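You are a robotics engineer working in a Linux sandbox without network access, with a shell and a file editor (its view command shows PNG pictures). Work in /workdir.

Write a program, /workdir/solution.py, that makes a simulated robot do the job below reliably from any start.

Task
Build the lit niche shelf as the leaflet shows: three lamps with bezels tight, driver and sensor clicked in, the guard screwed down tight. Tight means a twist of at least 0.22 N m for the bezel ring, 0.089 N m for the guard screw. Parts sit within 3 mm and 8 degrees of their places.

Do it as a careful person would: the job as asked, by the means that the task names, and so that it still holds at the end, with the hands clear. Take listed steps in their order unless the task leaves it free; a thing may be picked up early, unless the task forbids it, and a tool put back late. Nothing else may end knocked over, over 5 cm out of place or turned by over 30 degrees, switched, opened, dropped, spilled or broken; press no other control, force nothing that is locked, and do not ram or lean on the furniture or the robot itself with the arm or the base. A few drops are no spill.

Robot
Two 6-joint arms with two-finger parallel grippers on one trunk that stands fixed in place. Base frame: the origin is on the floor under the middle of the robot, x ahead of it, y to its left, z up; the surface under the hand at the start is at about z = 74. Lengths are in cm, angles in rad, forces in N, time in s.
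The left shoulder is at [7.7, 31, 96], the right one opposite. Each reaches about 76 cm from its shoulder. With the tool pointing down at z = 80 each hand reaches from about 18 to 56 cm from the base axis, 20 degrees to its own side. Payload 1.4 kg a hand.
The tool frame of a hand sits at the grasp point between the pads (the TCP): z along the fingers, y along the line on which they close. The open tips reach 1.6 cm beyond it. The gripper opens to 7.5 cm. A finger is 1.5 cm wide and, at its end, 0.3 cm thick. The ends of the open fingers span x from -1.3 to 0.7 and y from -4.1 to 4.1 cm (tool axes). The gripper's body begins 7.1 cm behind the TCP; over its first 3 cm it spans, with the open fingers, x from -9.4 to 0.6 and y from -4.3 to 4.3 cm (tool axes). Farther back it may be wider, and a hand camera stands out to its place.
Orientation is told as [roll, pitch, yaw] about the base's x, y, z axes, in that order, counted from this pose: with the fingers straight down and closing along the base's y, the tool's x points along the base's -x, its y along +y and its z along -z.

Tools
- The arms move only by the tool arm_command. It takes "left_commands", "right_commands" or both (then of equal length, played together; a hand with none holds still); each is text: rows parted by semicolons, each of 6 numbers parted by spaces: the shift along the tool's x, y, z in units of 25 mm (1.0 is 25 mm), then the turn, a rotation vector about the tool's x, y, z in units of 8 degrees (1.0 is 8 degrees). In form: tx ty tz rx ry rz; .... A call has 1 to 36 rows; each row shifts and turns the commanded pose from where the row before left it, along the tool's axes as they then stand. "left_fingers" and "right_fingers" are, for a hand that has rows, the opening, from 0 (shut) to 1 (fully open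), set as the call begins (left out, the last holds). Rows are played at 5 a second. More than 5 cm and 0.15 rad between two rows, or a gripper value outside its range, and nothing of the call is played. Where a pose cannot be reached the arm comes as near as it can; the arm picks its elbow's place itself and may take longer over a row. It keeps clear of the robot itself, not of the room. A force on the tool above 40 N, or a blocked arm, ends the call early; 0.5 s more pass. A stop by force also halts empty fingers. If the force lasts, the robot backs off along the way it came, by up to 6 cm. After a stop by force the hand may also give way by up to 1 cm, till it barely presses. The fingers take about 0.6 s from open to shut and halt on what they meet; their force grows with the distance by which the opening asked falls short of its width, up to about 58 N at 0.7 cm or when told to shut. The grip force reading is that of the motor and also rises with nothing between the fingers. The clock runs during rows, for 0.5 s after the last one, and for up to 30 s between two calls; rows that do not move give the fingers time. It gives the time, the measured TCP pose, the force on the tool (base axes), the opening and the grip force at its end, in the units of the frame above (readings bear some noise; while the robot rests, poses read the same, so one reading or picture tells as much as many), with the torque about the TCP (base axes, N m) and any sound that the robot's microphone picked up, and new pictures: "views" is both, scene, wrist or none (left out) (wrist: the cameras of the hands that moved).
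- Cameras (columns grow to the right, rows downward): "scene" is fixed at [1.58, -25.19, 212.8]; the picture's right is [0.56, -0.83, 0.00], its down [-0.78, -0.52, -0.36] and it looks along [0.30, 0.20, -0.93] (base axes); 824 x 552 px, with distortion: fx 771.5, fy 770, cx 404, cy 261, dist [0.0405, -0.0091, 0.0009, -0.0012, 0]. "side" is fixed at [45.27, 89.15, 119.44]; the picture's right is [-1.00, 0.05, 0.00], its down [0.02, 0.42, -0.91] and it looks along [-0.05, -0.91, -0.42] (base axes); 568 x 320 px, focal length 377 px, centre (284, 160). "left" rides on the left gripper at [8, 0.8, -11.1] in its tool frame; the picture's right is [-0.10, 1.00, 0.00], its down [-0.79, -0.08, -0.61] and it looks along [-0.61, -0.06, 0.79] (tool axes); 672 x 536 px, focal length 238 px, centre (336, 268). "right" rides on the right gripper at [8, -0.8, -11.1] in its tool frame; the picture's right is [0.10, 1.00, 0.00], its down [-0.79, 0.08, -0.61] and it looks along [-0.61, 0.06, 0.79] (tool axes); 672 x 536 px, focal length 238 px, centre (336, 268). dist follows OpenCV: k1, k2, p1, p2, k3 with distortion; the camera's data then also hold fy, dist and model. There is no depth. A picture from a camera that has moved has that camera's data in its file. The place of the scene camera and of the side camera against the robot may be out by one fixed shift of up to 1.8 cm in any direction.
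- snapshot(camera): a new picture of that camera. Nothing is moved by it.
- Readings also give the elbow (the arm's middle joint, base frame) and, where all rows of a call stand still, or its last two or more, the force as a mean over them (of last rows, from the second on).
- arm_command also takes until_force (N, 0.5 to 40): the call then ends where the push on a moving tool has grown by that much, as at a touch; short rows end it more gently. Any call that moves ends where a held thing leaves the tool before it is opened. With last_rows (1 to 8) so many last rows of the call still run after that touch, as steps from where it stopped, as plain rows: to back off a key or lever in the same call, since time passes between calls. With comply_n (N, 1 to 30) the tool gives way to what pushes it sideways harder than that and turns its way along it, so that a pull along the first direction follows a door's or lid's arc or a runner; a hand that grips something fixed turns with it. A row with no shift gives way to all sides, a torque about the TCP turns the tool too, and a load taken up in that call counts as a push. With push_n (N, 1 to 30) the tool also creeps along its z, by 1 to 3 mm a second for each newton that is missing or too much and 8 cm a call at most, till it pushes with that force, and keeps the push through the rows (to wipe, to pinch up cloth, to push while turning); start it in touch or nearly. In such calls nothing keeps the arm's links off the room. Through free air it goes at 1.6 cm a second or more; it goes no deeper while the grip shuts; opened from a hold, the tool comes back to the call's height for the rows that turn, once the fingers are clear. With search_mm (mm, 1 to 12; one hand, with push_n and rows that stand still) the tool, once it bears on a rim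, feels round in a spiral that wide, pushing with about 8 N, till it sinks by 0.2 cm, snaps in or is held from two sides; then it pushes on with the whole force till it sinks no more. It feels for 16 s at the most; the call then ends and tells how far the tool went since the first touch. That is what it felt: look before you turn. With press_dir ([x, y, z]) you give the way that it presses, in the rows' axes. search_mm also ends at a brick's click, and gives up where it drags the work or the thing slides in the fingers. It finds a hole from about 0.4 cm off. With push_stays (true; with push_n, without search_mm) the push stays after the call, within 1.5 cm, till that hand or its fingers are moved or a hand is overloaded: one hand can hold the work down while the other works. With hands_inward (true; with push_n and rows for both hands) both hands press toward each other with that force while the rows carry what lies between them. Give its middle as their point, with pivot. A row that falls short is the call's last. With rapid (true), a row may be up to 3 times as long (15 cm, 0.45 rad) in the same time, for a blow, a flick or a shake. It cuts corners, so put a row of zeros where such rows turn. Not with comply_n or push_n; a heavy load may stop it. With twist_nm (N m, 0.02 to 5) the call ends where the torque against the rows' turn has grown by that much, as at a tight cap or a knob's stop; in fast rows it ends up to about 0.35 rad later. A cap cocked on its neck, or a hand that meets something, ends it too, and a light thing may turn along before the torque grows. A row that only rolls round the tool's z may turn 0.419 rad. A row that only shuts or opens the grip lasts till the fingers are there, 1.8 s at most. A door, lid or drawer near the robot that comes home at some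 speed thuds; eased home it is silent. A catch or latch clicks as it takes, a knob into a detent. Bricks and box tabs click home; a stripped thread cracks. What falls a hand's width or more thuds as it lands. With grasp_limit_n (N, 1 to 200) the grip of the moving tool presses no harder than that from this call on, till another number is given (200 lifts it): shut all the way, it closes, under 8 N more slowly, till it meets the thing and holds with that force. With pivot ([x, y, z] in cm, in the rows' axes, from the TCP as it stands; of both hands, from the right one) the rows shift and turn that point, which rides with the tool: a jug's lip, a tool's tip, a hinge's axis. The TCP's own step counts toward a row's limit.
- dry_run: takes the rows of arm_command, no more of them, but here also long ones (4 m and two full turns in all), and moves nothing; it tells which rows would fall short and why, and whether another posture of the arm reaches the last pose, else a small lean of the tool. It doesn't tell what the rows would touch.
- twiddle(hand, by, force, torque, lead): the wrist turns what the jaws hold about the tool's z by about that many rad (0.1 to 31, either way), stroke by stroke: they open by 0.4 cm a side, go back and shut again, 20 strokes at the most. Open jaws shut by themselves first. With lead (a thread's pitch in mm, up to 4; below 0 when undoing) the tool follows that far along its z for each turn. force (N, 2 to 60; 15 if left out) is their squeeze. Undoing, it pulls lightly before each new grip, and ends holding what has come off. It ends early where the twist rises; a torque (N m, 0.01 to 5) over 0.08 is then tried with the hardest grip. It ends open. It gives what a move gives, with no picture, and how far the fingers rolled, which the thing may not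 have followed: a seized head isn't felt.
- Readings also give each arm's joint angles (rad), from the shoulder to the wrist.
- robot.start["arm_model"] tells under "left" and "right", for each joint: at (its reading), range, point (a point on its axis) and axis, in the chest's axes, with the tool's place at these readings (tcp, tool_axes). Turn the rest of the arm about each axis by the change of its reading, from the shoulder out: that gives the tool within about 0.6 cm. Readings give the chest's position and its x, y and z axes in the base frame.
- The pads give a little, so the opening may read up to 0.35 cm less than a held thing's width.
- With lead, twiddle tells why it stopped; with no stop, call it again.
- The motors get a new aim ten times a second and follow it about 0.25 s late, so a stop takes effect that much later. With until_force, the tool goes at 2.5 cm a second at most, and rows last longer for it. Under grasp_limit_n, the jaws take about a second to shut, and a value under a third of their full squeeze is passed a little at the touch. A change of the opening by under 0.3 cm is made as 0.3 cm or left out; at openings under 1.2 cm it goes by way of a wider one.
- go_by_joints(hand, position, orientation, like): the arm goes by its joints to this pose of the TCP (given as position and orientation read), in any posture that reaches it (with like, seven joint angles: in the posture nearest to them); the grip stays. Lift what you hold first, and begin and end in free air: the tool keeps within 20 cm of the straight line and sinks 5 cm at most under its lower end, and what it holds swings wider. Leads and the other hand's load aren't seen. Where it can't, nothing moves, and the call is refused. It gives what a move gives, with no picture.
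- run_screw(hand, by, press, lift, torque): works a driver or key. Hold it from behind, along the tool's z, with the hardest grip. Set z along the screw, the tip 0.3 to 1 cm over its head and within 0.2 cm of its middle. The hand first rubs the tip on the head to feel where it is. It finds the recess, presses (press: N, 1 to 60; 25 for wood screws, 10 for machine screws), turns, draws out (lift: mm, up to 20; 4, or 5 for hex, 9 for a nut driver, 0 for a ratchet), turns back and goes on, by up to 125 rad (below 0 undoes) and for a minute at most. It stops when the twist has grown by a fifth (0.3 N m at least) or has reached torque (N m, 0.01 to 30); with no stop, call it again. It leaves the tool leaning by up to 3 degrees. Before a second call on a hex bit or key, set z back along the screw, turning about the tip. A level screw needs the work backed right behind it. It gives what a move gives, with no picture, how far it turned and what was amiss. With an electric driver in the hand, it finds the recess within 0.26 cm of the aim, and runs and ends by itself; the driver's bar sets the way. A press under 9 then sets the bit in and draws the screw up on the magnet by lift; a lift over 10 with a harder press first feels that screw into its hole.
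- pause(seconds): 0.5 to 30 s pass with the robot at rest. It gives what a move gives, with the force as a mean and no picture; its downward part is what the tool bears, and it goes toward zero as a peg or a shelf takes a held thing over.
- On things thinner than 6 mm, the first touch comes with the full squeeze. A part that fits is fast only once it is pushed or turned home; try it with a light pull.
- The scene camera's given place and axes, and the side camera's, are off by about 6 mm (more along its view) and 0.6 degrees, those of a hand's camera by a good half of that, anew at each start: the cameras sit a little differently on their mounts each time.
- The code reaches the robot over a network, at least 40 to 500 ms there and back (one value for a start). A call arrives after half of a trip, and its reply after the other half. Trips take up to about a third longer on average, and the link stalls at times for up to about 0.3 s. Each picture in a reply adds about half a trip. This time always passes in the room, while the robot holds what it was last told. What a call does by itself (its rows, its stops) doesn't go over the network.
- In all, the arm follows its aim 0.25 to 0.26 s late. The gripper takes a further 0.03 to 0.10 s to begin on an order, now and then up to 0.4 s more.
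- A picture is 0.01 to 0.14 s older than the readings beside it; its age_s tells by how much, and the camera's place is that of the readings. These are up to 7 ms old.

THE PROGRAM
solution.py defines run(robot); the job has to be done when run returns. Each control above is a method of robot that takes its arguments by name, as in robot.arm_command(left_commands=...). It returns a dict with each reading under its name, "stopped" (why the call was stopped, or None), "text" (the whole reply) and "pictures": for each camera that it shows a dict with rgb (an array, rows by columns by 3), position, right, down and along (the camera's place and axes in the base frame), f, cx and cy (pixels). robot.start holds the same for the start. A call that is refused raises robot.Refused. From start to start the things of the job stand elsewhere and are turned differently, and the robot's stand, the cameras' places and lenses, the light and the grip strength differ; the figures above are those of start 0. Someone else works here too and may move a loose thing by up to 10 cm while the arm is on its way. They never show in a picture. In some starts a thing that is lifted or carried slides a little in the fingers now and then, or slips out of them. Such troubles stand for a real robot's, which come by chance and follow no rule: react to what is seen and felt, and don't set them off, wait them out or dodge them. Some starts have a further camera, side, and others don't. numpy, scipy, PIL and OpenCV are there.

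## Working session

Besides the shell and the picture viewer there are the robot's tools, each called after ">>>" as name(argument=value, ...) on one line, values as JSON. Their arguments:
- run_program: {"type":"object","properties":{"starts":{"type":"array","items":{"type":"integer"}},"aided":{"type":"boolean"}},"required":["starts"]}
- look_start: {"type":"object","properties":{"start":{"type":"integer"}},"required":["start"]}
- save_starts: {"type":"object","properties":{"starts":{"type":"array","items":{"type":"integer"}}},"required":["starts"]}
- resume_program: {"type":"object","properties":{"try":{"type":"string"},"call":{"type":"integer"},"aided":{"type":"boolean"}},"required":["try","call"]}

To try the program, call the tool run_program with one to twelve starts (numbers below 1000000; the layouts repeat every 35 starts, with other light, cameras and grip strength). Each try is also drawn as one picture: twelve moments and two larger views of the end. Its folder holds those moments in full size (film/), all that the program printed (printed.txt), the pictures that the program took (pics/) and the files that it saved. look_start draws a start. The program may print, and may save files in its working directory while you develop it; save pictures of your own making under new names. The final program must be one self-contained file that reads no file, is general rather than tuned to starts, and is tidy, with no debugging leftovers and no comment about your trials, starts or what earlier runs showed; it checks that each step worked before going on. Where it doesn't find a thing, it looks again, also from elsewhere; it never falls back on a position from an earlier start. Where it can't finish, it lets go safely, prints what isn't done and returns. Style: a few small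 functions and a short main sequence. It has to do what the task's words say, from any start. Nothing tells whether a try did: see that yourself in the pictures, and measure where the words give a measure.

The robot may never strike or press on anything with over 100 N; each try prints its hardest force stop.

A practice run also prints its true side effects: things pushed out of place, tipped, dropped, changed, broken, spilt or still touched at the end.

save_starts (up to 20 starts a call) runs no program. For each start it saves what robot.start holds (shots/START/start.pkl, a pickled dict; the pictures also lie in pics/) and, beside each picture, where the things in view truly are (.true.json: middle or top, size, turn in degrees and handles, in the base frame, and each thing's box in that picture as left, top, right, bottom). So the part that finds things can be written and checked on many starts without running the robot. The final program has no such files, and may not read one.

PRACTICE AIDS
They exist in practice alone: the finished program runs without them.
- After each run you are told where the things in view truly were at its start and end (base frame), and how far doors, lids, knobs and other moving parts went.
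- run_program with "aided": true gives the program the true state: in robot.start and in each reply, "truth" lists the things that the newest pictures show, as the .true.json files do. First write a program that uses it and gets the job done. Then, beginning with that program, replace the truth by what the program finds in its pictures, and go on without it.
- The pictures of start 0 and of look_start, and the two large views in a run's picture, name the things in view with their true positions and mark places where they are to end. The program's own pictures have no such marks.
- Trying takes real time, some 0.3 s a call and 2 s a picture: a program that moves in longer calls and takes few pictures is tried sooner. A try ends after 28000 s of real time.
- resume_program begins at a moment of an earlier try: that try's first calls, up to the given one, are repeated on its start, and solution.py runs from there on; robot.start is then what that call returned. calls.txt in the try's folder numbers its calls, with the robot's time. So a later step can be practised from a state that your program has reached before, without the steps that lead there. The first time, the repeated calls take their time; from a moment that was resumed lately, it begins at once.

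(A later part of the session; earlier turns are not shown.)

```bash
cd /workdir && ls && wc -l src/* && ls runs | tail -30
```

```text
b.sh
base0.py
body.pkl
build.py
cal1.py
cal2.py
crop.py
data.py
debug.py
dev.py
e1.py
e2.py
e3.py
e4.py
e5.py
e6.py
e7.py
ed.py
edge0.py
fing.py
fing2.py
kin.pkl
kin0.py
kv.py
lag.py
layouts.pkl
mk.py
mock.py
mont.py
o.sh
pics
pv.py
release.py
rp.py
runs
s.sh
scr.sh
shelfscrews.pkl
shots
solution.py
src
src_036
src_039
src_040
src_041
src_042
src_042b
src_043
src_046
src_old
start0
stiff.py
sv.py
t1.py
t10.py
t100.py
t101.py
t11.py
t12.py
t13.py
t14.py
t15.py
t16.py
t17.py
t18.py
t19.py
t2.py
t20.py
t21.py
t22.py
t23.py
t24.py
t25.py
t26.py
t27.py
t28.py
t29.py
t3.py
t30.py
t31.py
t32.py
t33.py
t34.py
t35.py
t36.py
t37.py
t38.py
t39.py
t4.py
t40.py
t41.py
t42.py
t43.py
t44.py
t45.py
t46.py
t47.py
t48.py
t49.py
t5.py
t50.py
t51.py
t52.py
t53.py
t54.py
t55.py
t56.py
t57.py
t58.py
t59.py
t6.py
t60.py
t61.py
t62.py
t63.py
t64.py
t65.py
t66.py
t67.py
t68.py
t69.py
t7.py
t70.py
t71.py
t72.py
t73.py
t74.py
t75.py
t76.py
t77.py
t78.py
t79.py
t8.py
t80.py
t81.py
t82.py
t83.py
t84.py
t85.py
t86.py
t87.py
t88.py
t89.py
t9.py
t90.py
t91.py
t92.py
t93.py
t94.py
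t95.py
t96.py
t97.py
t98.py
t99.py
taps.sh
truth.py
v
vis0.py
x1.py
x10.py
x11.py
x12.py
x13.py
x14.py
x2.py
x3.py
x4.py
x5.py
x6.py
x7.py
x8.py
x9.py
x9base.py
xcommon.py
y0.py
y1.py
y2.py
y3.py
y4.py
y5.py
y6.py
y7.py
   192 src/a_geom.py
   182 src/b_vision.py
   220 src/c_models.py
   256 src/d_arm.py
   150 src/e_scene.py
   188 src/f_rig.py
   236 src/g_parts.py
   144 src/h_plan.py
   568 src/i_skills.py
   210 src/j_main.py
  2346 total
042_start5
042_start7
043_start0
043_start11
043_start13
043_start15
043_start19
043_start20
043_start22
043_start24
043_start31
043_start34
043_start5
043_start7
044_start0
045_start1
046_start10
046_start12
046_start18
046_start2
046_start21
046_start23
046_start25
046_start26
046_start27
046_start3
046_start30
046_start32
sol_043.py
sol_046.py
```

```bash
cd /workdir && cat src/d_arm.py src/i_skills.py
```

```text
# ---------------------------------------------------------------- one arm

OPEN = 7.5
CLEAR = 81.3
STIFFNESS = np.array([80.0, 80.0, 80.0, 10.0, 10.0, 10.0])
BACKLASH = np.array([1.7, 0, 0, 0, 0, 0.5]) / 1000
RUN_IN = np.outer([4, 4, 3.2, 2.4, 1.8, 1.3, 0.9, 0.6, 0.3, 0], [-6, -10, -12, 10, -8, -6]) / 1000
MOST_BIAS = np.repeat([0.7, 0.02], 3)
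# An arm's errors: the zeros of its six joints, then a shift and a tilt of the whole arm.
USUAL_ERRORS = np.array([0, 0.005, 0, 0, 0, 0, 0, 0, 0.3, 0, -0.012])
ERROR_SPREAD = np.array([0.012, 0.009, 0.009, 0.05, 0.035, 0.05, 3, 3, 3, 0.006, 0.006])


class Arm:
    """An arm with soft joints. `q` are its joints as read, `aim` as commanded, `pose` is where the tool truly is."""

    def __init__(self, robot, side):
        self.robot, self.side, self.sign = robot, side, SIDES[side]
        self.shoulder = np.array([6.0, 30 * self.sign])
        self.mount = CAMERA[side]
        self.set_errors(USUAL_ERRORS)
        self.q, self.play, self.bias = None, np.zeros(6), np.zeros(6)
        self.load = None        # what it holds, as a part whose pose is in the tool's frame
        self.origin = None      # the pose of the tool at which that was taken
        self.weight = 0.0
        self.parked = self.clicked = False
        self.read(robot.start)
        self.aim = self.q

    def set_errors(self, errors):
        middle = move(42, 20 * self.sign, 82)
        self.offset, self.frame = errors[:6], middle @ pose_of(np.r_[errors[6:], 0]) @ inv(middle)

    def first_doubt(self):
        """The covariance of its errors, which leave the tool within a centimetre or so in front of the robot."""
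        sure = np.diag(1 / ERROR_SPREAD ** 2)
        for x, y in ((30, 10), (48, 10), (48, 35), (30, 45)):
            J = 100 * jacobian(inverse(hand_at([x, y * self.sign, 82], 0), self.sign), self.sign)[:3]
            J = np.c_[J, np.eye(3), np.cross([X, Y], [x - 42, (y - 20) * self.sign, 0]).T]
            sure += J.T @ J / 0.7 ** 2
        return np.linalg.inv(sure)

    def read(self, reply):
        tool = move(*reply[self.side + "_position"])
        tool[:3, :3] = Rotation.from_euler("xyz", reply[self.side + "_orientation"]).as_matrix()
        q = inverse(tool @ DOWN, self.sign)
        if self.q is not None:
            self.play = np.clip(self.play + self.q - q, -BACKLASH, BACKLASH)
        self.q, self.reply = q, reply
        self.width, self.squeeze = reply[self.side + "_width"], reply[self.side + "_grasp_force"]

    def slack(self, q):
        """What the true joint angles have over the readings: zero errors and sag."""
        s, e, w, r = np.moveaxis(q[..., 1:5], -1, 0)
        reach = UPPER_ARM * np.sin(s) - FOREARM[0] * np.sin(-s - e) - FOREARM[2] * np.cos(s + e)
        return self.offset + np.stack([0 * s, 0.00026 * (reach - 33), 0 * s, 0.011 * np.sin(s + e + w),
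                                       0.0107 * np.cos(r), 0 * s], -1)

    @property
    def joints(self):
        return self.q + self.slack(self.q) + self.play

    @property
    def pose(self):
        return self.frame @ forward(self.joints, self.sign)

    @property
    def holds(self):
        return self.load is not None and self.width > 0.7 * self.load.kind.width - 0.35

    def margins(self, poses):
        """The angle that each joint has left at these poses, then the hand's room from the body (dm)."""
        q = inverse(inv(self.frame) @ poses, self.sign)
        both = np.array([q - self.slack(q), inverse(poses, self.sign)])
        room = (body_clearance(forward(both[0], self.sign)) - 0.7) / 10
        return np.concatenate([np.minimum(both - LOW, HIGH - both).min(0), room[..., None]], -1)

    def within_reach(self, T, margin=0.13):
        """The pose, shifted as far as is needed to leave elbow and wrist this angle and to clear the body."""
        back = np.r_[self.shoulder - T[:2, 3], 0] / norm(self.shoulder - T[:2, 3])
        while self.margins(T)[2:4].min() < margin and norm(self.shoulder - T[:2, 3]) > 20:
            T = move(*0.2 * back) @ T
        while self.margins(T)[6] < margin and T[0, 3] < 36:
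            T = move(0.2, 0, 0.1) @ T
        return T

    def aim_at(self, T, push=0.0):
        """The joint command that brings the tool to a pose, where it then pushes down with this many N."""
        T = self.within_reach(move(*self.bias[:3]) @ swung(T, self.bias[3:]), 0.02)
        true = inverse(inv(self.frame) @ T, self.sign)
        bend = jacobian(true, self.sign)[2] * (self.weight - push) / STIFFNESS
        return np.clip(true - self.slack(true) + bend, LOW + 0.005, HIGH - 0.005)

    def send(self, aims, width=None, rest=0, **options):
        """Command these joint angles one after the other."""
        rows = []
        for aim in aims:
            n = int(abs(aim - self.aim).max() / 0.25) + 1
            while True:
                poses = [forward(q, self.sign) for q in np.linspace(self.aim, aim, n + 1)]
                steps = np.array([step_of(inv(a) @ b) for a, b in zip(poses, poses[1:])])
                excess = max(norm(steps[:, :3]).max() / 4, norm(steps[:, 3:]).max() / 0.14)
                if excess <= 1:
                    break
                n = int(n * excess) + 1
            rows += list(steps)
            self.aim = aim
        self.run_rows(rows + [np.zeros(6)] * rest, width, **options)

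    def call(self, control, **arguments):
        try:
            self.read(control(**arguments))
        except self.robot.Refused as refusal:
            self.aim = self.q
            raise Stopped(f"a move of the {self.side} arm was refused") from refusal

    def run_rows(self, rows, width=None, **options):
        self.parked = False
        if width is not None:
            options[self.side + "_fingers"] = float(np.clip(width / OPEN, 0, 1))
        rows = [" ".join(f"{v:.6f}" for v in row / np.repeat([2.5, np.radians(8)], 3)) for row in rows]
        for first in range(0, len(rows), 36):
            self.call(self.robot.arm_command, **{self.side + "_commands": ";".join(rows[first:first + 36])}, **options)
            trace("send", self)
            self.clicked |= "snap" in self.reply["text"] or "click" in self.reply["text"]
            if self.reply["stopped"] or "out of reach" in self.reply["text"]:
                self.aim = self.q
                raise Stopped(f"the {self.side} arm was stopped: {self.reply['stopped'] or 'out of reach'}")

    def straight(self, goal, step=2.0, **options):
        here = self.pose
        whole = step_of(inv(here) @ goal)
        n = int(max(norm(whole[:3]) / step, norm(whole[3:]) / 0.1)) + 1
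        self.send([self.aim_at(between(here, goal, t)) for t in np.arange(1, n + 1) / n], **options)

    def aloft(self, T):
        """The pose, raised till the hand and its load clear all that stands on the table."""
        points = hand_points(self.width)
        if self.load:
            points = np.r_[points, carry(self.load.pose, self.load.kind.outline())]
        return self.within_reach(raised(T, max(0, CLEAR - carry(T, points)[:, 2].min())))

    def travel(self, goal, **options):
        """Go up, across and down."""
        if self.margins(self.within_reach(goal, 0.02)).min() < -0.06:
            raise Unreachable(f"the {self.side} arm can't reach where it should go")
        here = self.pose
        whole = step_of(inv(here) @ goal)
        if norm(whole[3:]) < 0.1 and norm((goal - here)[:2, 3]) < 2.5 and goal[2, 3] > here[2, 3] - 1:
            return self.straight(goal, **options)
        ends = [inverse(self.aloft(T), self.sign) for T in (here, goal)]
        path = [self.aloft(forward(q, self.sign)) for q in np.linspace(*ends, int(abs(ends[1] - ends[0]).max() / 0.11) + 2)]
        path = [path[0]] * int(path[0][2, 3] > here[2, 3] + 1) + path + [path[-1]] * int(path[-1][2, 3] > goal[2, 3] + 1)
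        self.bias = self.bias / 2
        self.send([self.aim_at(T) for T in path + [goal]], **options)

    def lower(self, goal, last=0.0):
        """Come down on a pose, the last cm in a straight line; gives the tool's miss.

        All joints run in the same way each time, so that their friction always holds them back alike.
        """
        top, here = raised(goal, last), self.pose
        path = [self.aim_at(raised(here, top[2, 3] + 1 - here[2, 3]))] * int(here[2, 3] < top[2, 3] - 0.3)
        path += list(np.clip(self.aim_at(top) + RUN_IN, LOW + 0.005, HIGH - 0.005))
        path += [self.aim_at(raised(goal, z)) for z in np.linspace(last, 0, int(np.ceil(last / 0.3)) + 1)[1:]]
        self.send(path, rest=1)
        pose = self.pose
        return np.r_[(pose - goal)[:3, 3], goal[:3, :3] @ step_of(inv(goal) @ pose)[3:]]

    def rehearse(self, goal, within=0.07, tries=3):
        """Come down in free air, to learn by how much the tool misses."""
        for k in range(tries):
            miss = self.lower(goal)
            trace("rehearse", miss * [10, 10, 10, 57, 57, 57])
            good = norm(miss[:3] * [1, 1, 0.4]) < within
            self.bias = np.clip(self.bias - miss * np.repeat([0.85, 0.6], 3) / (1 + 0.7 * k + good), -MOST_BIAS, MOST_BIAS)
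            if good:
                break

    def feel(self, T, over):
        """By how much the hand is held up when it comes down on a pose."""
        self.travel(raised(T, over + 1))
        self.rehearse(raised(T, over + 0.4), within=0.12, tries=2)
        return self.lower(raised(T, -0.5), over + 0.9)[2] - 0.5

    def press(self, force, at=None, rest=1, **options):
        self.send([self.aim_at(self.pose if at is None else at, force)], rest=rest, **options)

    def open(self, width):
        self.send([], width=width, rest=2)

    def shut(self, force):
        """Close the fingers gently, then squeeze with this many N."""
        self.send([], width=0, rest=4, grasp_limit_n=min(force, 12))
        for more in (0, 3, -3):
            if self.squeeze > 0.8 * force or self.width < 0.3:
                break
            self.send([], width=0, rest=2, grasp_limit_n=force + more)

    def clench(self, width):
        """Close the fingers gently on a thing of this width, then squeeze as hard as they can."""
        self.send([], width=width - 0.25, rest=3, grasp_limit_n=200)
        self.send([], width=0, rest=3)

    def jump(self, goal):
        """Go to a pose by the joints, which also makes the commanded pose known again after a stop."""
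        self.bias = np.zeros(6)
        aim = self.aim_at(goal)
        told = forward(aim, self.sign)
        angles = Rotation.from_matrix((told @ DOWN)[:3, :3]).as_euler("xyz")
        self.call(self.robot.go_by_joints, hand=self.side, position=told[:3, 3].tolist(), orientation=angles.tolist())
        self.aim = self.q if self.reply["stopped"] else aim

    def park(self):
        """Go out of the scene camera's way."""
        if not self.parked:
            goal = hand_at([22, 50 * self.sign, 92], 0.8 * self.sign)
            if self.pose[2, 3] < 90:
                self.travel(raised(goal, -1))
            self.jump(goal)
            self.parked = True

    def viewpoint(self, point, swing=0.0, height=6.0):
        """A pose from which the hand's camera sees this point well."""
        way = point[:2] - self.shoulder
        tilt = np.clip((norm(way) - 40) / 36, 0, 0.65)
        return self.within_reach(hand_at(point + height * Z, np.arctan2(way[1], way[0]) + swing, tilt), 0.2)

    def look(self):
        self.send([], rest=1, views="wrist")
        view = View(self.reply["pictures"][self.side], self.pose @ self.mount)
        for sign in (-1, 1):
            for part in (np.r_[FINGER_INSIDE[:6], FINGER_OUTSIDE[:5]],
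                         np.r_[FINGER_INSIDE[4:], FINGER_OUTSIDE[4:], FINGER_ROOT]):
                view.hide(carry(self.pose, on_finger(part, self.width, sign)))
        view.hide(carry(self.pose, [[x, y, -6.2] for x in (0.3, -40) for y in (-7, 7)] + [[6, y, -14] for y in (-7, 7)]))
        return view

    def outline(self):
        """Sets of points whose hulls cover the arm."""
        frames, cube = links(self.joints, self.sign), shifted(move(), *[(-4.5, 4.5)] * 3)[:, :3, 3]
        limbs = [np.r_[frames[a][:3, 3] + cube, frames[b][:3, 3] + cube] for a, b in ((0, 2), (2, 3), (3, 5))]
        return limbs + [carry(self.pose, [[x, y, z] for x, z in ((1, 2), (-10, -6), (11, -10), (0, -18)) for y in (-5.5, 5.5)])]

    def calibrate_camera(self, picture):
        """Find how the camera sits on the hand, from the outline of the fingers."""
        view, edges = View(picture, CAMERA[self.side]), finger_edges(self.width)
        poses = shifted(move(), span(0.9, 0.1), span(0.9, 0.1), span(0.6, 0.3))
        start = poses[np.argmax(edge_scores(view, edges[::2], poses))]
        fit = Fit(view, lambda eye: edges, move(), [0.3] * 3 + [0.005] * 3, (5, 3, 2, 2, 2), start)
        trace("camera", self.side, fit.share, step_of(fit.pose))
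        if fit.share > 0.75:
            self.mount = inv(fit.pose) @ CAMERA[self.side]
        return fit.share > 0.75


# ---------------------------------------------------------------- finding, taking and putting down

def side_by_side(arm, T, width):
    """Pictures from left and right of a pose of the tool. As the hand doesn't turn, they tell heights well."""
    for side in (-1, 1):
        arm.travel(arm.within_reach(move(*3.5 * side * T[:3, 1] * [1, 1, 0]) @ T, 0.2), width=width)
        yield arm.look()


def examine_screw(rig, arm, guess, place):
    """A screw near this guess as two pictures show it, with its score."""
    sights, point = [], guess.middle
    for view in side_by_side(arm, place, OPEN):
        sights.append((view.eye, spot_screw(rig, view, np.r_[point[:2], rig.surface(point)], 1.4 if sights else 3.0)))
        score, T = max(sights[-1][1], key=lambda match: match[0])
        trace("picture", "examine", arm, view, Part(SCREW, T))
        point = Part(SCREW, T).middle
        if score < 0.3:
            return score, Part(SCREW, T)
    scores = np.mean([[score for score, _ in matches] for _, matches in sights], 0)
    part = Part(SCREW, None)
    for eye, matches in sights:
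        part.pose = matches[np.argmax(scores)][1]
        settle(rig, part, eye)
    return scores.max(), part


def examine_part(rig, arm, guess, place):
    """A part near this guess as one picture shows it, with its score."""
    arm.travel(place, width=OPEN)
    kind, view, foot = guess.kind, arm.look(), np.r_[guess.middle[:2], rig.surface(guess.middle)]
    fit = search_part(view, kind, kind.resting(move(), foot) if kind is SENSOR else guess.pose)
    score, part = fit.share, Part(kind, fit.pose)
    if kind is SENSOR:
        match, T = spot_sensor(view, foot)
        if match > (0.72 if score < 0.66 else 0.9):
            score, part.pose = match, T
        settle(rig, part, view.eye)
    trace("picture", "examine", arm, view, part)
    return score, part


def vantage(rig, kind, point, swing=0.0):
    """An arm and a pose from which its camera sees a point well; for a screw on the shelf, from straight above."""
< truncated lines 303-520 >
...hable):
                rig.trays[n] = move(*0.8 * shove(rig, Ground(rig, part), 0.9, ways)) @ tray
                rig.strays.insert(0, part)
                return True
    return False


# ---------------------------------------------------------------- fitting

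def sight(rig, arm, seat):
    """Look at the load and the shelf; gives the pose of the tool at which the load would be in its seat."""
    view = arm.look()
    check_hold(arm)
    trace("picture", "sight", arm, view, Part(arm.load.kind, arm.pose @ arm.load.pose))
    arm.load.pose = track_load(view, arm.pose, arm.load)
    return rig.sight_shelf(arm, view) @ seat @ inv(arm.load.pose)


def off_seat(arm, goal):
    """How far the load is over its seat and beside it, and how far it leans."""
    here, there = arm.pose @ arm.load.pose, goal @ arm.load.pose
    trace("off seat", (here - there)[:3, 3] * 10, step_of(inv(there) @ here)[3:] * 57)
    return (here - there)[2, 3], norm((here - there)[:2, 3]), norm(step_of(inv(there) @ here)[3:5])


def wiggle(arm, goal, radius, twist):
    """Slide the load round in a spiral while it bears on the rim."""
    part, t = goal @ arm.load.pose, np.arange(1, 25) / 24
    path = [move(*radius * min(k + 0.3, 1) * np.array([np.cos(6 * PI * k), np.sin(6 * PI * k), 0]))
            @ part @ turn(twist * np.sin(10 * PI * k) * Z) @ inv(arm.load.pose) for k in t]
    arm.send([arm.aim_at(T) for T in path + [goal]], rest=1)


def bring(rig, arm, seat):
    """Carry the load over a seat; gives the seat, turned as is best for the hand and as high as the load stays at first."""
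    kind = arm.load.kind
    seats = likes(kind, raised(seat, kind.short))
    seat = seats[np.argmin(fitting_costs(rig, arm, Ground(rig), rig.shelf @ seats @ inv(arm.load.pose), kind))]
    arm.straight(arm.within_reach(raised(arm.pose, 2)), step=1.0)
    arm.travel(raised(rig.shelf @ seat @ inv(arm.load.pose), kind.entry - kind.short + 1.5))
    return seat


NUDGES = 0.13 * np.array([[0, 0], [0, 0], [1, 0], [-1, 0], [0, 1], [0, -1]])


def insert(rig, arm, seat):
    """Bring the load down into its seat."""
    kind, goal = arm.load.kind, sight(rig, arm, seat)
    rim, planned = kind.entry - kind.short, arm.pose
    for k, nudge in enumerate(NUDGES):
        if norm(step_of(inv(planned) @ goal)[3:5]) > 0.33:
            raise Trouble(f"the {kind.name} has tipped in the fingers")
        arm.rehearse(raised(goal, rim + 0.5))
        goal = sight(rig, arm, seat)
        aim = move(*goal[:3, :2] @ nudge) @ raised(goal, -0.25)
        arm.lower(aim, rim + 0.55)
        if off_seat(arm, goal)[0] > 0.2:
            wiggle(arm, aim, 0.3, 0.03 * bool(kind.ways))
        goal = sight(rig, arm, seat)
        height, aside, lean = off_seat(arm, goal)
        if (height < 0.3 and lean < 0.07) or (k > 0 and height < min(rim - 0.5, 0.6) and aside < 0.2):
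            return
    raise Trouble(f"the {kind.name} does not go in")


def straighten_screw(rig, arm, seat, aim, goal):
    """Bring the head of a screw over its tip, which is in the hole."""
    for _ in range(3):
        if off_seat(arm, goal)[1] < 0.11:
            return
        aim = move(*1.3 * (goal - arm.pose)[:2, 3]) @ aim
        arm.send([arm.aim_at(aim, 1.5)], rest=2)
        goal = sight(rig, arm, seat)


def insert_screw(rig, arm, seat):
    """Tap the screw on the guard's tab, then where the hole should be, till it sinks deeper than on the tab."""
    goal, on_tab = sight(rig, arm, seat), []
    ways = np.c_[np.cross(goal[:3, 1], Z), goal[:3, 1]] * [[1], [1], [0]]
    for nudge in np.array([[0, 0.45], *NUDGES, [0, -0.45], [0, 0], [0.26, 0], [-0.26, 0]]):
        arm.rehearse(raised(move(*ways @ nudge) @ goal, 0.9), tries=2)
        aim = raised(move(*ways @ nudge) @ sight(rig, arm, seat), -0.5)
        arm.lower(aim, 1.4)
        goal = sight(rig, arm, seat)
        height, aside, _ = off_seat(arm, goal)
        if abs(nudge[1]) > 0.4:
            on_tab.append(height)
        elif height < min(max(on_tab) - 0.13, 0.5) and aside < 0.35:
            return straighten_screw(rig, arm, seat, aim, goal)
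    raise Trouble("the guard screw does not go in")


def check_seat(rig, arm, kind, seat, over=0.0):
    """See that a part sits in its seat, or this far over it."""
    view = arm.look()
    want = rig.sight_shelf(arm, view, Part(kind, rig.shelf @ raised(seat, over))) @ raised(seat, over)
    view.pose = arm.pose @ arm.mount
    trace("picture", "check", arm, view, Part(kind, want))
    T = track(rig, view, Part(kind, want), 0.6)
    shift, turned = on_level(view, T[:3, 3], want[2, 3]) - want[:3, 3], step_of(inv(want) @ T)[3:]
    trace("check", kind.name, shift * 10, (T - want)[2, 3] * 10, turned * 57)
    most_turn = {SENSOR: 0.3, DRIVER: 0.06, GUARD: 0.06}.get(kind, 0.12)
    if norm(shift) > (0.2 if kind in (SCREW, MODULE) else 0.3) or norm(turned) > most_turn:
        raise Trouble(f"the {kind.name} does not sit right")


def click_in(rig, part):
    """Press a part home with the shut fingers."""
    kind, seat, offset = part.kind, part.pose, 3.0 * X * (part.kind is DRIVER)
    point = carry(rig.shelf @ raised(seat, kind.short), offset)
    arm = rig.use(rig.nearest(point))
    way = point[:2] - arm.shoulder
    hand = hand_at(1.55 * Z, np.arctan2(way[1], way[0]))
    arm.travel(raised(move(*point) @ hand, 2.5), width=0, grasp_limit_n=12)
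    goal = move(*carry(rig.sight_shelf(arm, arm.look()) @ raised(seat, kind.short), offset)) @ hand
    arm.rehearse(raised(goal, 0.6))
    arm.lower(raised(goal, -0.3), 0.4)
    arm.clicked = False
    for force in (8, 15, 21, 26, 30, 34, 38, 41, 44, 47, 50):
        arm.press(force, goal)
        trace("press", force, (arm.pose - goal)[:3, 3] * 10, arm.reply[arm.side + "_contact_force"], arm.clicked)
        if arm.clicked:
            break
    arm.press(0, goal)
    arm.straight(raised(goal, 3), width=OPEN)
    if not arm.clicked:
        raise Trouble(f"the {kind.name} does not click in")
    check_seat(rig, arm, kind, seat)


def longest_stroke(rig, point, yaws):
    """The arm that can turn the farthest over a point without a break, and the yaws of that turn."""
    poses = np.array([hand_at(point, yaw) for yaw in yaws])
    for spare in (0.11, 0.05):
        runs = []
        for arm in sorted(rig.arms, key=lambda arm: norm(point[:2] - arm.shoulder)):
            good = np.flatnonzero((arm.margins(poses) - [0, 0, spare, spare - 0.05, 0, 0.1, 0]).min(-1) > 0.04)
            runs += [(arm, yaws[run[:27]]) for run in np.split(good, np.flatnonzero(np.diff(good) > 1) + 1)]
        arm, run = max(runs, key=lambda run: len(run[1]))
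        if len(run) > 8:
            return arm, run
    raise Trouble("no hand can turn there")


class Wrench:
    """A hand that turns a ring or a screw clockwise, stroke by stroke. Its fingertips go to `tips` in the shelf's frame."""

    def __init__(self, rig, part, tips, yaws, width):
        self.rig, self.part, self.tool, self.width = rig, part, tips + 1.55 * Z, width
        self.arm, self.yaws = longest_stroke(rig, carry(rig.shelf, self.tool), yaws)
        self.strokes, self.twists, self.resisted, self.shelf = 0, [], 0, rig.shelf
        self.slack = 0.3 if part.kind is SCREW else 0.55    # how high the fingers may stay and still be round it
        rig.use(self.arm).travel(hand_at(carry(rig.shelf, self.tool + 3 * Z), np.median(self.yaws)), width=width)
        self.centre()
        self.engage()

    def centre(self):
        """Look where the shelf is now, as it may slide."""
        covered = Part(self.part.kind, self.rig.shelf @ raised(self.part.pose, self.part.kind.short))
        view = self.arm.look()
        self.point = carry(self.rig.sight_shelf(self.arm, view, covered), self.tool)
        trace("picture", "centre", self.arm, view, covered)
        trace("centre", self.arm.side, len(self.yaws), self.point * 10, np.degrees(yaw_of(self.rig.shelf)).round(1))
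        if self.part.kind is SCREW and abs(yaw_of(inv(self.shelf) @ self.rig.shelf)) > 0.15:
            raise Trouble("the shelf has turned")

    def engage(self):
        """Come down round the part."""
        start = hand_at(self.point, self.yaws[0])
        self.arm.travel(raised(start, 3), width=self.width)
        for _ in range(3):
            self.arm.rehearse(raised(start, 2.1), within=0.1, tries=2)
            if self.arm.lower(start, 2.1)[2] < self.slack:
                return
        raise Trouble(f"the fingers do not come down round the {self.part.kind.name}")

    def aims(self, yaws, push=0.0):
        return np.array([self.arm.aim_at(hand_at(self.point, yaw), push) for yaw in yaws])

    def leave(self):
        self.arm.straight(raised(self.arm.pose, 4), step=1.0)

    def come_back(self, done):
        """Roll back with open fingers. The wrist's lean, which would stick where the grip left it, runs in from one side."""
        arm = self.arm
        for _ in range(3):
            aims = self.aims(np.r_[self.yaws[done:0:-1], self.yaws[0] - [0.06, 0.02, 0, 0]])
            aims[:, 4] -= np.linspace(0.035, 0, len(aims))
            arm.send(aims)
            miss, done = arm.pose[:2, 3] - self.point[:2], 3
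            arm.bias[:2] = np.clip(arm.bias[:2] - 0.5 * miss, -0.4, 0.4)
            trace("    back", miss * 10)
            if norm(miss) < 0.25:
                return
        raise Stopped("the fingers do not come back round the part")

    def hop_back(self, done):
        """The same by way of the air, where there is no room to roll the open fingers."""
        arm, hands = self.arm, [hand_at(self.point, yaw) for yaw in self.yaws[done::-1]]
        arm.send([arm.aim_at(T) for T in [raised(hands[0], z) for z in (1, 2, 2.6)] + [raised(T, 2.6) for T in hands]])
        miss = arm.lower(hands[-1], 2.1)
        trace("    hop", miss[:3] * 10)
        if miss[2] > self.slack or norm(miss[:2]) > 0.3:
            raise Stopped("the fingers do not come back round the part")
        arm.bias[:2] = np.clip(arm.bias[:2] - 0.5 * miss[:2], -0.4, 0.4)

    @property
    def tight(self):
        """Whether a ring's twist, which bends the wrist, has twice been well over that of the free thread."""
        return self.part.kind is BEZEL and len(self.twists) > 1 and min(self.twists[-2:]) > min(np.median(self.twists), 0.15) + 0.28

    def probe(self, push):
        """Begin the turn in small steps, to feel whether a screw at once resists with the twist that it should."""
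        try:
            self.arm.send(self.aims(self.yaws[0] - 0.04 * np.arange(1, 9), push), twist_nm=0.09)
        except Stopped as stop:
            self.resisted += "torque" in str(stop)
        trace("     probe", self.resisted, self.arm.squeeze, self.arm.width, round(wrap(self.yaws[0] - yaw_of(self.arm.pose @ DOWN)), 2))

    def turn(self, push, freely, skip):
        """Turn with shut fingers; after `freely` rad in small steps, till the part is tight."""
        arm, fast = self.arm, self.yaws[self.yaws[0] - self.yaws <= max(freely, 0)]
        for yaws in [fast[skip:], *np.arange(fast[-1] - 0.065, self.yaws[-1] - 0.01, -0.065)[:, None]]:
            arm.send(self.aims(yaws, push))
            self.twists.append(STIFFNESS[5] * (arm.q - arm.aim)[5] * arm.sign)
            if self.tight:
                break
        trace("     end", round(self.yaws[0] - yaws[-1], 1), arm.width, arm.squeeze, (arm.pose[:3, 3] - self.point) * 10, "twists", np.round(100 * np.array(self.twists[-14 if len(fast) < len(self.yaws) else -1:])).astype(int))

    def stroke(self, grip, push, freely=np.inf):
        """Grip, turn, let go and come back. With no grip given, it is the hardest one and the twist is tried."""
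        arm, kind = self.arm, self.part.kind
        if grip:
            arm.shut(grip)
        else:
            arm.clench(kind.width)
        trace("stroke", round(self.part.turned, 1), arm.width, arm.squeeze, (arm.pose[:3, 3] - self.point) * 10)
        if abs(arm.width - kind.width) > 0.25:
            raise Trouble(f"the fingers did not get the {kind.name}")
        if not grip:
            self.probe(push)
        with suppress(Stopped):
            self.turn(push, freely, 0 if grip else 3)
        yaw, smooth = yaw_of(arm.pose @ DOWN), not arm.reply["stopped"] and norm(arm.pose[:2, 3] - self.point[:2]) < 0.6
        done = int(np.argmin(abs(wrap(self.yaws - yaw))))
        self.part.turned, self.strokes = self.part.turned + self.yaws[0] - self.yaws[done], self.strokes + 1
        if self.strokes > 60:
            raise Trouble(f"the {kind.name} does not turn")
        with suppress(Stopped):
            arm.send(self.aims([yaw, yaw]), width=self.width)
            if self.tight:
                return
            if smooth and self.strokes % 2 == 0:
                self.centre()
            if smooth:
                return self.hop_back(done) if kind is SCREW else self.come_back(done)
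        self.leave()
        self.centre()
        self.engage()


def tighten_bezel(rig, part):
    """Turn the ring on till it is tight. Its thread has a little over two and a half turns at the least."""
    wrench = Wrench(rig, part, carry(part.pose, -1.2 * Z), np.arange(3.4, -3.4, -0.13), 7.4)
    while not wrench.tight:
        if part.turned > 27:
            raise Trouble("the bezel ring does not get tight")
        felt = wrench.twists and wrench.twists[-1] > 0.4
        wrench.stroke(26, 8, 0 if felt else 15.5 - part.turned)
    wrench.leave()
    check_seat(rig, wrench.arm, BEZEL, part.pose)


def standing_out(wrench):
    """How far a screw's head stands over its seat, as the shut fingers feel it against the guard's top."""
    arm, rig, head = wrench.arm, wrench.rig, wrench.part.pose[:3, 3]
    top = np.r_[POCKET[:2] + 0.65 * (head - POCKET)[:2], GUARD.seats[0][2, 3]]
    yaw = np.median(wrench.yaws)
    wrench.leave()
    arm.travel(hand_at(carry(rig.shelf, head + 4 * Z), yaw), width=0, grasp_limit_n=12)
    shelf = rig.sight_shelf(arm, arm.look())
    high, level = (arm.feel(hand_at(carry(shelf, point + 1.55 * Z), yaw), over) for point, over in ((head, 1.0), (top, 0.3)))
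    trace("standing", 10 * high, 10 * level)
    arm.straight(raised(arm.pose, 2))
    wrench.engage()
    return high - level


def tighten_screw(rig, part):
    """Turn the screw down with the fingertips, and on in the hardest grip till it is tight and they slip on its head."""
    out = np.sign(part.pose[0, 3] - POCKET[0])
    facing = wrap(yaw_of(rig.shelf) + PI * (out < 0))
    wrench = Wrench(rig, part, carry(part.pose, [0.1 * out, 0, -0.5]), facing - span(1.7, 0.13), 1.35)
    goal = 33
    for _ in range(4):
        while part.turned < goal:
            wrench.stroke(45, 2)
        standing = standing_out(wrench)
        goal = part.turned + 36 * max(standing, 0) + 1
        for _ in range(7 * (abs(standing) < 0.25)):
            wrench.stroke(None, 4)
            if wrench.resisted > 1:
                return wrench.leave()
    raise Trouble("the guard screw does not get tight")
```

```bash
cd /workdir && sed -n 40,270p src/i_skills.py
```

```text
        settle(rig, part, view.eye)
    trace("picture", "examine", arm, view, part)
    return score, part


def vantage(rig, kind, point, swing=0.0):
    """An arm and a pose from which its camera sees a point well; for a screw on the shelf, from straight above."""
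    if kind is SCREW and rig.surface(point) == SHELF_TOP:
        places, ground = np.array([hand_at([*point[:2], SHELF_TOP + 6.2], yaw, -0.57) for yaw in span(PI, PI / 12)]), Ground(rig)
        cost = np.array([costs(arm, ground, places, OPEN) for arm in rig.arms])
        if np.isfinite(cost.min()):
            return rig.use(rig.arms[np.argmin(cost.min(1))]), places[np.argmin(cost.min(0))]
    arm = rig.use(rig.nearest(point))
    return arm, arm.viewpoint(point, swing)


def examine(rig, guess):
    """Have a close look at a place where a part may be; gives the part, or None."""
    kind = guess.kind
    arm, place = vantage(rig, kind, guess.middle, (0, 0.5, -0.5)[rig.troubles % 3])
    score, part = (examine_screw if kind is SCREW else examine_part)(rig, arm, guess, place)
    trace("examine", kind.name, arm.side, guess.middle, round(score, 2), part.middle - guess.middle, "tilt", np.degrees(tilt_of(part.pose)).round())
    done = any(other.kind is kind and norm(other.middle - part.middle) < 1.5 for other in rig.on_shelf())
    if kind is not SCREW:
        return part if score > 0.71 and not done else None
    in_cup = norm((carry(rig.trays[1], SENSOR_CUP) - part.middle)[:2]) < 1.3    # the empty cup looks like a screw's head
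    on_other = any(other.kind is not SCREW and other.distance(part.middle) < 0.2 for other in rig.likely())
    return part if score > 0.39 and not (done or in_cup or on_other) else None


def find(rig, kind):
    """A loose part of a kind, seen from close by. Those that were missed before come last."""
    for closely in (False, True):
        rig.survey(closely)
        guesses = [part for part in rig.strays[:4] + rig.loose if part.kind is kind]
        for guess in sorted(guesses, key=lambda part: rig.missed(part) // 3):
            if part := examine(rig, guess):
                rig.strays = [other for other in rig.strays if other.distance(part.middle) > 5]
                return part
    raise Trouble(f"no loose {kind.name} is in sight")


def follow(rig, arm, part, view, reach):
    """Correct the pose of a part by this picture."""
    trace("picture", "high" if reach > 1 else "hover", arm, view, part)
    part.pose = rig.sight_shelf(arm, view) if part.kind is SHELF else track(rig, view, part, reach)
    if part.kind.lying:
        settle(rig, part, view.eye)


def approach(rig, arm, part, grasp):
    """Bring the open fingers just over a part, looking at it on the way."""
    kind, part.sightings = part.kind, []
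    high = raised(part.pose @ grasp, kind.depth + 4 + 7 * kind.lying * max(-(part.pose @ grasp)[2, 0], 0) / 1.4)
    if kind.lying:
        for view in side_by_side(arm, high, opening(kind)):
            follow(rig, arm, part, view, 1.4)
        arm.travel(raised(part.pose @ grasp, 3))
    else:
        arm.travel(arm.within_reach(high), width=opening(kind))
        follow(rig, arm, part, arm.look(), 1.4)
    arm.rehearse(raised(part.pose @ grasp, kind.depth + 0.7), within=0.1, tries=2)
    if kind is not SHELF and not kind.lying:
        follow(rig, arm, part, arm.look(), 0.6)


def touch_down(arm, part, grasp):
    """Lower the open fingers on what a screw lies on. That height tells where on the line of sight the screw is."""
    sight = part.pose[:3, 3] - np.mean([eye for eye, _ in part.sightings], 0)
    for _ in range(4):
        arm.lower(raised(part.pose @ grasp, -0.65), 1.5)
        rise = carry(arm.pose, hand_points(arm.width))[:, 2].min() - carry(part.pose, SCREW.outline())[:, 2].min()
        shift = sight * rise / sight[2]
        part.pose = move(*shift) @ part.pose
        trace("touch", 10 * shift, 10 * (arm.pose - part.pose @ grasp)[:3, 3])
        if norm((arm.pose - part.pose @ grasp)[:2, 3]) < 0.22 and rise > -0.35:
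            return
        if abs(part.middle[2] - TABLE - 2) > 3:
            break
    raise Trouble("the fingers met something beside the guard screw")


def reach_down(arm, part, grasp):
    """Lower the open fingers round a part that stands free."""
    goal = part.pose @ grasp
    miss = arm.lower(goal, part.kind.depth + 0.7)
    trace("lowered", miss * [10, 10, 10, 57, 57, 57])
    if miss[2] > 0.2:
        arm.send([arm.aim_at(raised(goal, -min(miss[2], 0.5)))], rest=1)
    if (arm.pose - goal)[2, 3] > 0.5:
        raise Trouble(f"the fingers met something beside the {part.kind.name}")


def pick(rig, arm, part, grasp):
    """Take a part; gives whether it sits in the fingers as planned."""
    kind, grazing = part.kind, part.kind is SCREW and part.pose[2, 2] < 0.9
    rig.misses.append(part.pose @ grasp)
    rig.strays = [part] * (kind is not SHELF) + rig.strays
    approach(rig, rig.use(arm), part, grasp)
    (touch_down if grazing else reach_down)(arm, part, grasp)
    held = move(*carry(inv(arm.pose), (part.pose @ grasp)[:3, 3]) * [1, 0, 1]) @ inv(grasp)
    arm.shut(45 if kind in (SCREW, SHELF) else 30)
    trace("shut", arm.width, arm.squeeze)
    firm = abs(arm.width - kind.width) < 0.2 + 0.02 * kind.width
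    if not firm and not (kind is SCREW and arm.width > 0.25):
        raise Trouble(f"the fingers did not get the {kind.name}")
    arm.load, arm.weight, arm.origin = Part(kind, held), kind.weight, arm.pose
    rig.strays = [other for other in rig.strays if other is not part]
    rig.misses.pop()
    on_head = kind is SCREW and not grazing and part.pose[2, 3] < rig.surface(part.middle) + 1.15
    return firm and not on_head


def check_hold(arm):
    if not arm.holds:
        raise Trouble(f"the {arm.load.kind.name} slipped out of the fingers")


def let_go(rig, arm):
    """Open the fingers and go up; gives the part where it should now be."""
    part = Part(arm.load.kind, arm.pose @ arm.load.pose)
    arm.load, arm.weight = None, 0.0
    rig.strays.insert(0, part)
    arm.press(0)
    arm.open(opening(part.kind))
    arm.straight(arm.within_reach(raised(arm.pose, part.kind.depth + 2.5)), step=1.0)
    return part


def put(rig, arm, T=None):
    """Put the load down in this pose, or else at a free place nearby, if need be tilted as it is held or where it lay."""
    kind = arm.load.kind
    if T is None:
        ground, held = Ground(rig), arm.pose @ arm.load.pose
        points = ground.free_places(kind, held[:3, 3])
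        proper = [T for point in points for T in rests(kind, point)]
        anyhow = [kind.resting(turn(a * Z) @ move(*-held[:3, 3]) @ held, point) for point in points for a in span(PI, PI / 6)]
        cost = costs(arm, ground, np.reshape(proper + anyhow, (-1, 4, 4)) @ inv(arm.load.pose), opening(kind))
        cost += pin_costs(kind, [T[2, 3] - kind.height for T in proper + anyhow])
        cost[len(proper):] += 10
        T = (proper + anyhow + [raised(arm.origin @ arm.load.pose, 0.3)])[np.argmin(np.r_[cost, 25])]
    arm.straight(arm.within_reach(raised(arm.pose, 2)), step=1.0)
    arm.travel(raised(T @ inv(arm.load.pose), 3))
    check_hold(arm)
    arm.lower(raised(T @ inv(arm.load.pose), -0.4), 1.0)
    let_go(rig, arm)


def shove(rig, ground, height, ways):
    """Push something of this height with the shut fingertips; gives how far they went.

    Each of the `ways` to choose from has a cost, the point on the ground where the fingers meet the thing, and a shift.
    """
    turns = np.array([hand_at(0 * Z, yaw, tilt) @ turn(roll * Z) for yaw in np.arange(24) * PI / 12
                      for tilt in (0, 0.3, 0.6, 0.8, 0.95, 1.07) for roll in np.arange(-3, 4) * PI / 6])
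    tips, options = carry_all(turns, fingertips()), []
    lowest = tips[..., 2].min(1)
    for cost, point, shift in ways:
        way, starts = shift / norm(shift), turns.copy()
        weights = np.exp(tips @ way / 0.1) * (tips[..., 2] < lowest[:, None] + 0.8 * height)
        leading = (tips * weights[..., None]).sum(1) / weights.sum(1)[:, None]
        starts[:, :3, 3] = point - 0.8 * way - np.c_[leading[:, :2], lowest]
        for arm in rig.arms:
            total = cost + sum(costs(arm, ground, T, 0, 0.6) for T in (starts, move(*shift + 0.5 * Z) @ starts)) / 3
            options.append((total.min(), arm, starts[np.argmin(total)], shift + 0.8 * way))
    total, arm, start, shift = min(options, key=lambda option: option[0], default=(np.inf,) * 4)
    if np.isinf(total):
        raise Unreachable("no hand reaches far enough")
    trace("shove", arm.side, start[:3, 3], shift, total.round(1), "tilt", np.degrees(PI - tilt_of(start)).round(), "lean", np.degrees(np.arcsin(start[2, 1])).round())
    rig.use(arm).travel(arm.within_reach(raised(start, height + 2), 0.05), width=0, grasp_limit_n=12)
    arm.rehearse(raised(start, height + 0.5), within=0.2, tries=1)
    arm.lower(raised(start, -0.6), height + 1.1)
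    trace("shove down", 10 * (arm.pose - raised(start, -0.6))[:3, 3])
    way, short, beyond = shift / norm(shift), 0, 0
    for _ in range(4):      # the soft arm falls short by more, the heavier the thing is
        beyond = min(beyond + short, 4.5)
        arm.straight(move(*shift + beyond * way) @ raised(start, -0.6 - 0.12 * beyond), step=0.5, rest=1)
        short = norm(shift) - (arm.pose - start)[:3, 3] @ way
        trace("shove end", round(beyond, 1), 10 * (arm.pose - move(*shift) @ start)[:3, 3], arm.reply[arm.side + "_contact_force"])
        if short < 0.8:
            break
    arm.straight(arm.within_reach(raised(arm.pose, 3), 0.05))
    return shift - (short + 0.8) * way


def rake(rig, part, topple=False):
    """Push a part that the hands can't take well toward a better place, or push it high up so that it falls over."""
    kind, ground, ways = part.kind, Ground(rig, part), []
    outline = carry(part.pose, kind.outline())
    foot = np.r_[part.middle[:2], rig.surface(part.middle)]

    def badness(shift):
        remote = abs(norm(abs((foot + shift)[:2]) - [6, 30]) - 38)
        return max(remote, 12) + 2 * max(0, kind.radius + 2.5 - sample(ground.room, cells(foot + shift)))

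    for way in arc(0 * Z, 1, Z, 24)[:, :3]:
        behind = foot + way * ((outline - foot) @ way).min()
        for length in [2.5] if topple else [2, 4, 6]:
            swept = outline + np.arange(0.5, length + 0.6, 0.5)[:, None, None] * way
            uphill = (ground.under(swept).max(1) > max(foot[2] + 0.4, ground.under(outline).max())).any()
            gain = badness(0 * way) - badness(length * way)
            if (gain > 0.7 or topple) and not uphill and carry(inv(rig.edge), swept)[..., 0].min() > 2:
                ways.append((length - 3 * gain, behind + 1.5 * topple * Z, length * way))
    rig.misses.append(part.pose)
    top = outline[:, 2].max() - foot[2] - topple
    try:
        shift = shove(rig, ground, top, ways)
    except Unreachable:  # with no finger behind it, it may yet come along with a finger on its top
        shift = shove(rig, ground, 0.2, [(cost, foot + top * Z + 0.8 * shift / norm(shift), shift) for cost, _, shift in ways])
    rig.strays[:0] = [Part(kind, move(*share * shift) @ part.pose) for share in (0.8, 0.2)]


def open_corner(rig, part):
    """If a screw lies in the corner between the table and a tray, push that tray aside; gives whether it did."""
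    if part.kind is not SCREW or any(part.distance(point) < 3.5 for point in rig.corners):
        return False
    for n, tray in enumerate(rig.trays):
        at = carry(inv(tray), part.middle)
        if at[2] < 0.1 and gap(tray, TRAY, part.middle) < 1.5:
            axis = np.argmax(abs(at[:2]) - TRAY)
            out, along = np.sign(at[axis]) * np.eye(3)[axis], np.eye(3)[1 - axis]
            ways = [(abs(x) / 5, carry(tray, (TRAY[axis] + 0.4) * out + x * along - 0.8 * Z), -2.6 * tray[:3, :3] @ out)
                    for x in span(10, 1) if 3 < abs(x - at[1 - axis]) < 7]
            rig.corners.append(part.middle)
            with suppress(Unreachable):
                rig.trays[n] = move(*0.8 * shove(rig, Ground(rig, part), 0.9, ways)) @ tray
                rig.strays.insert(0, part)
                return True
    return False
```

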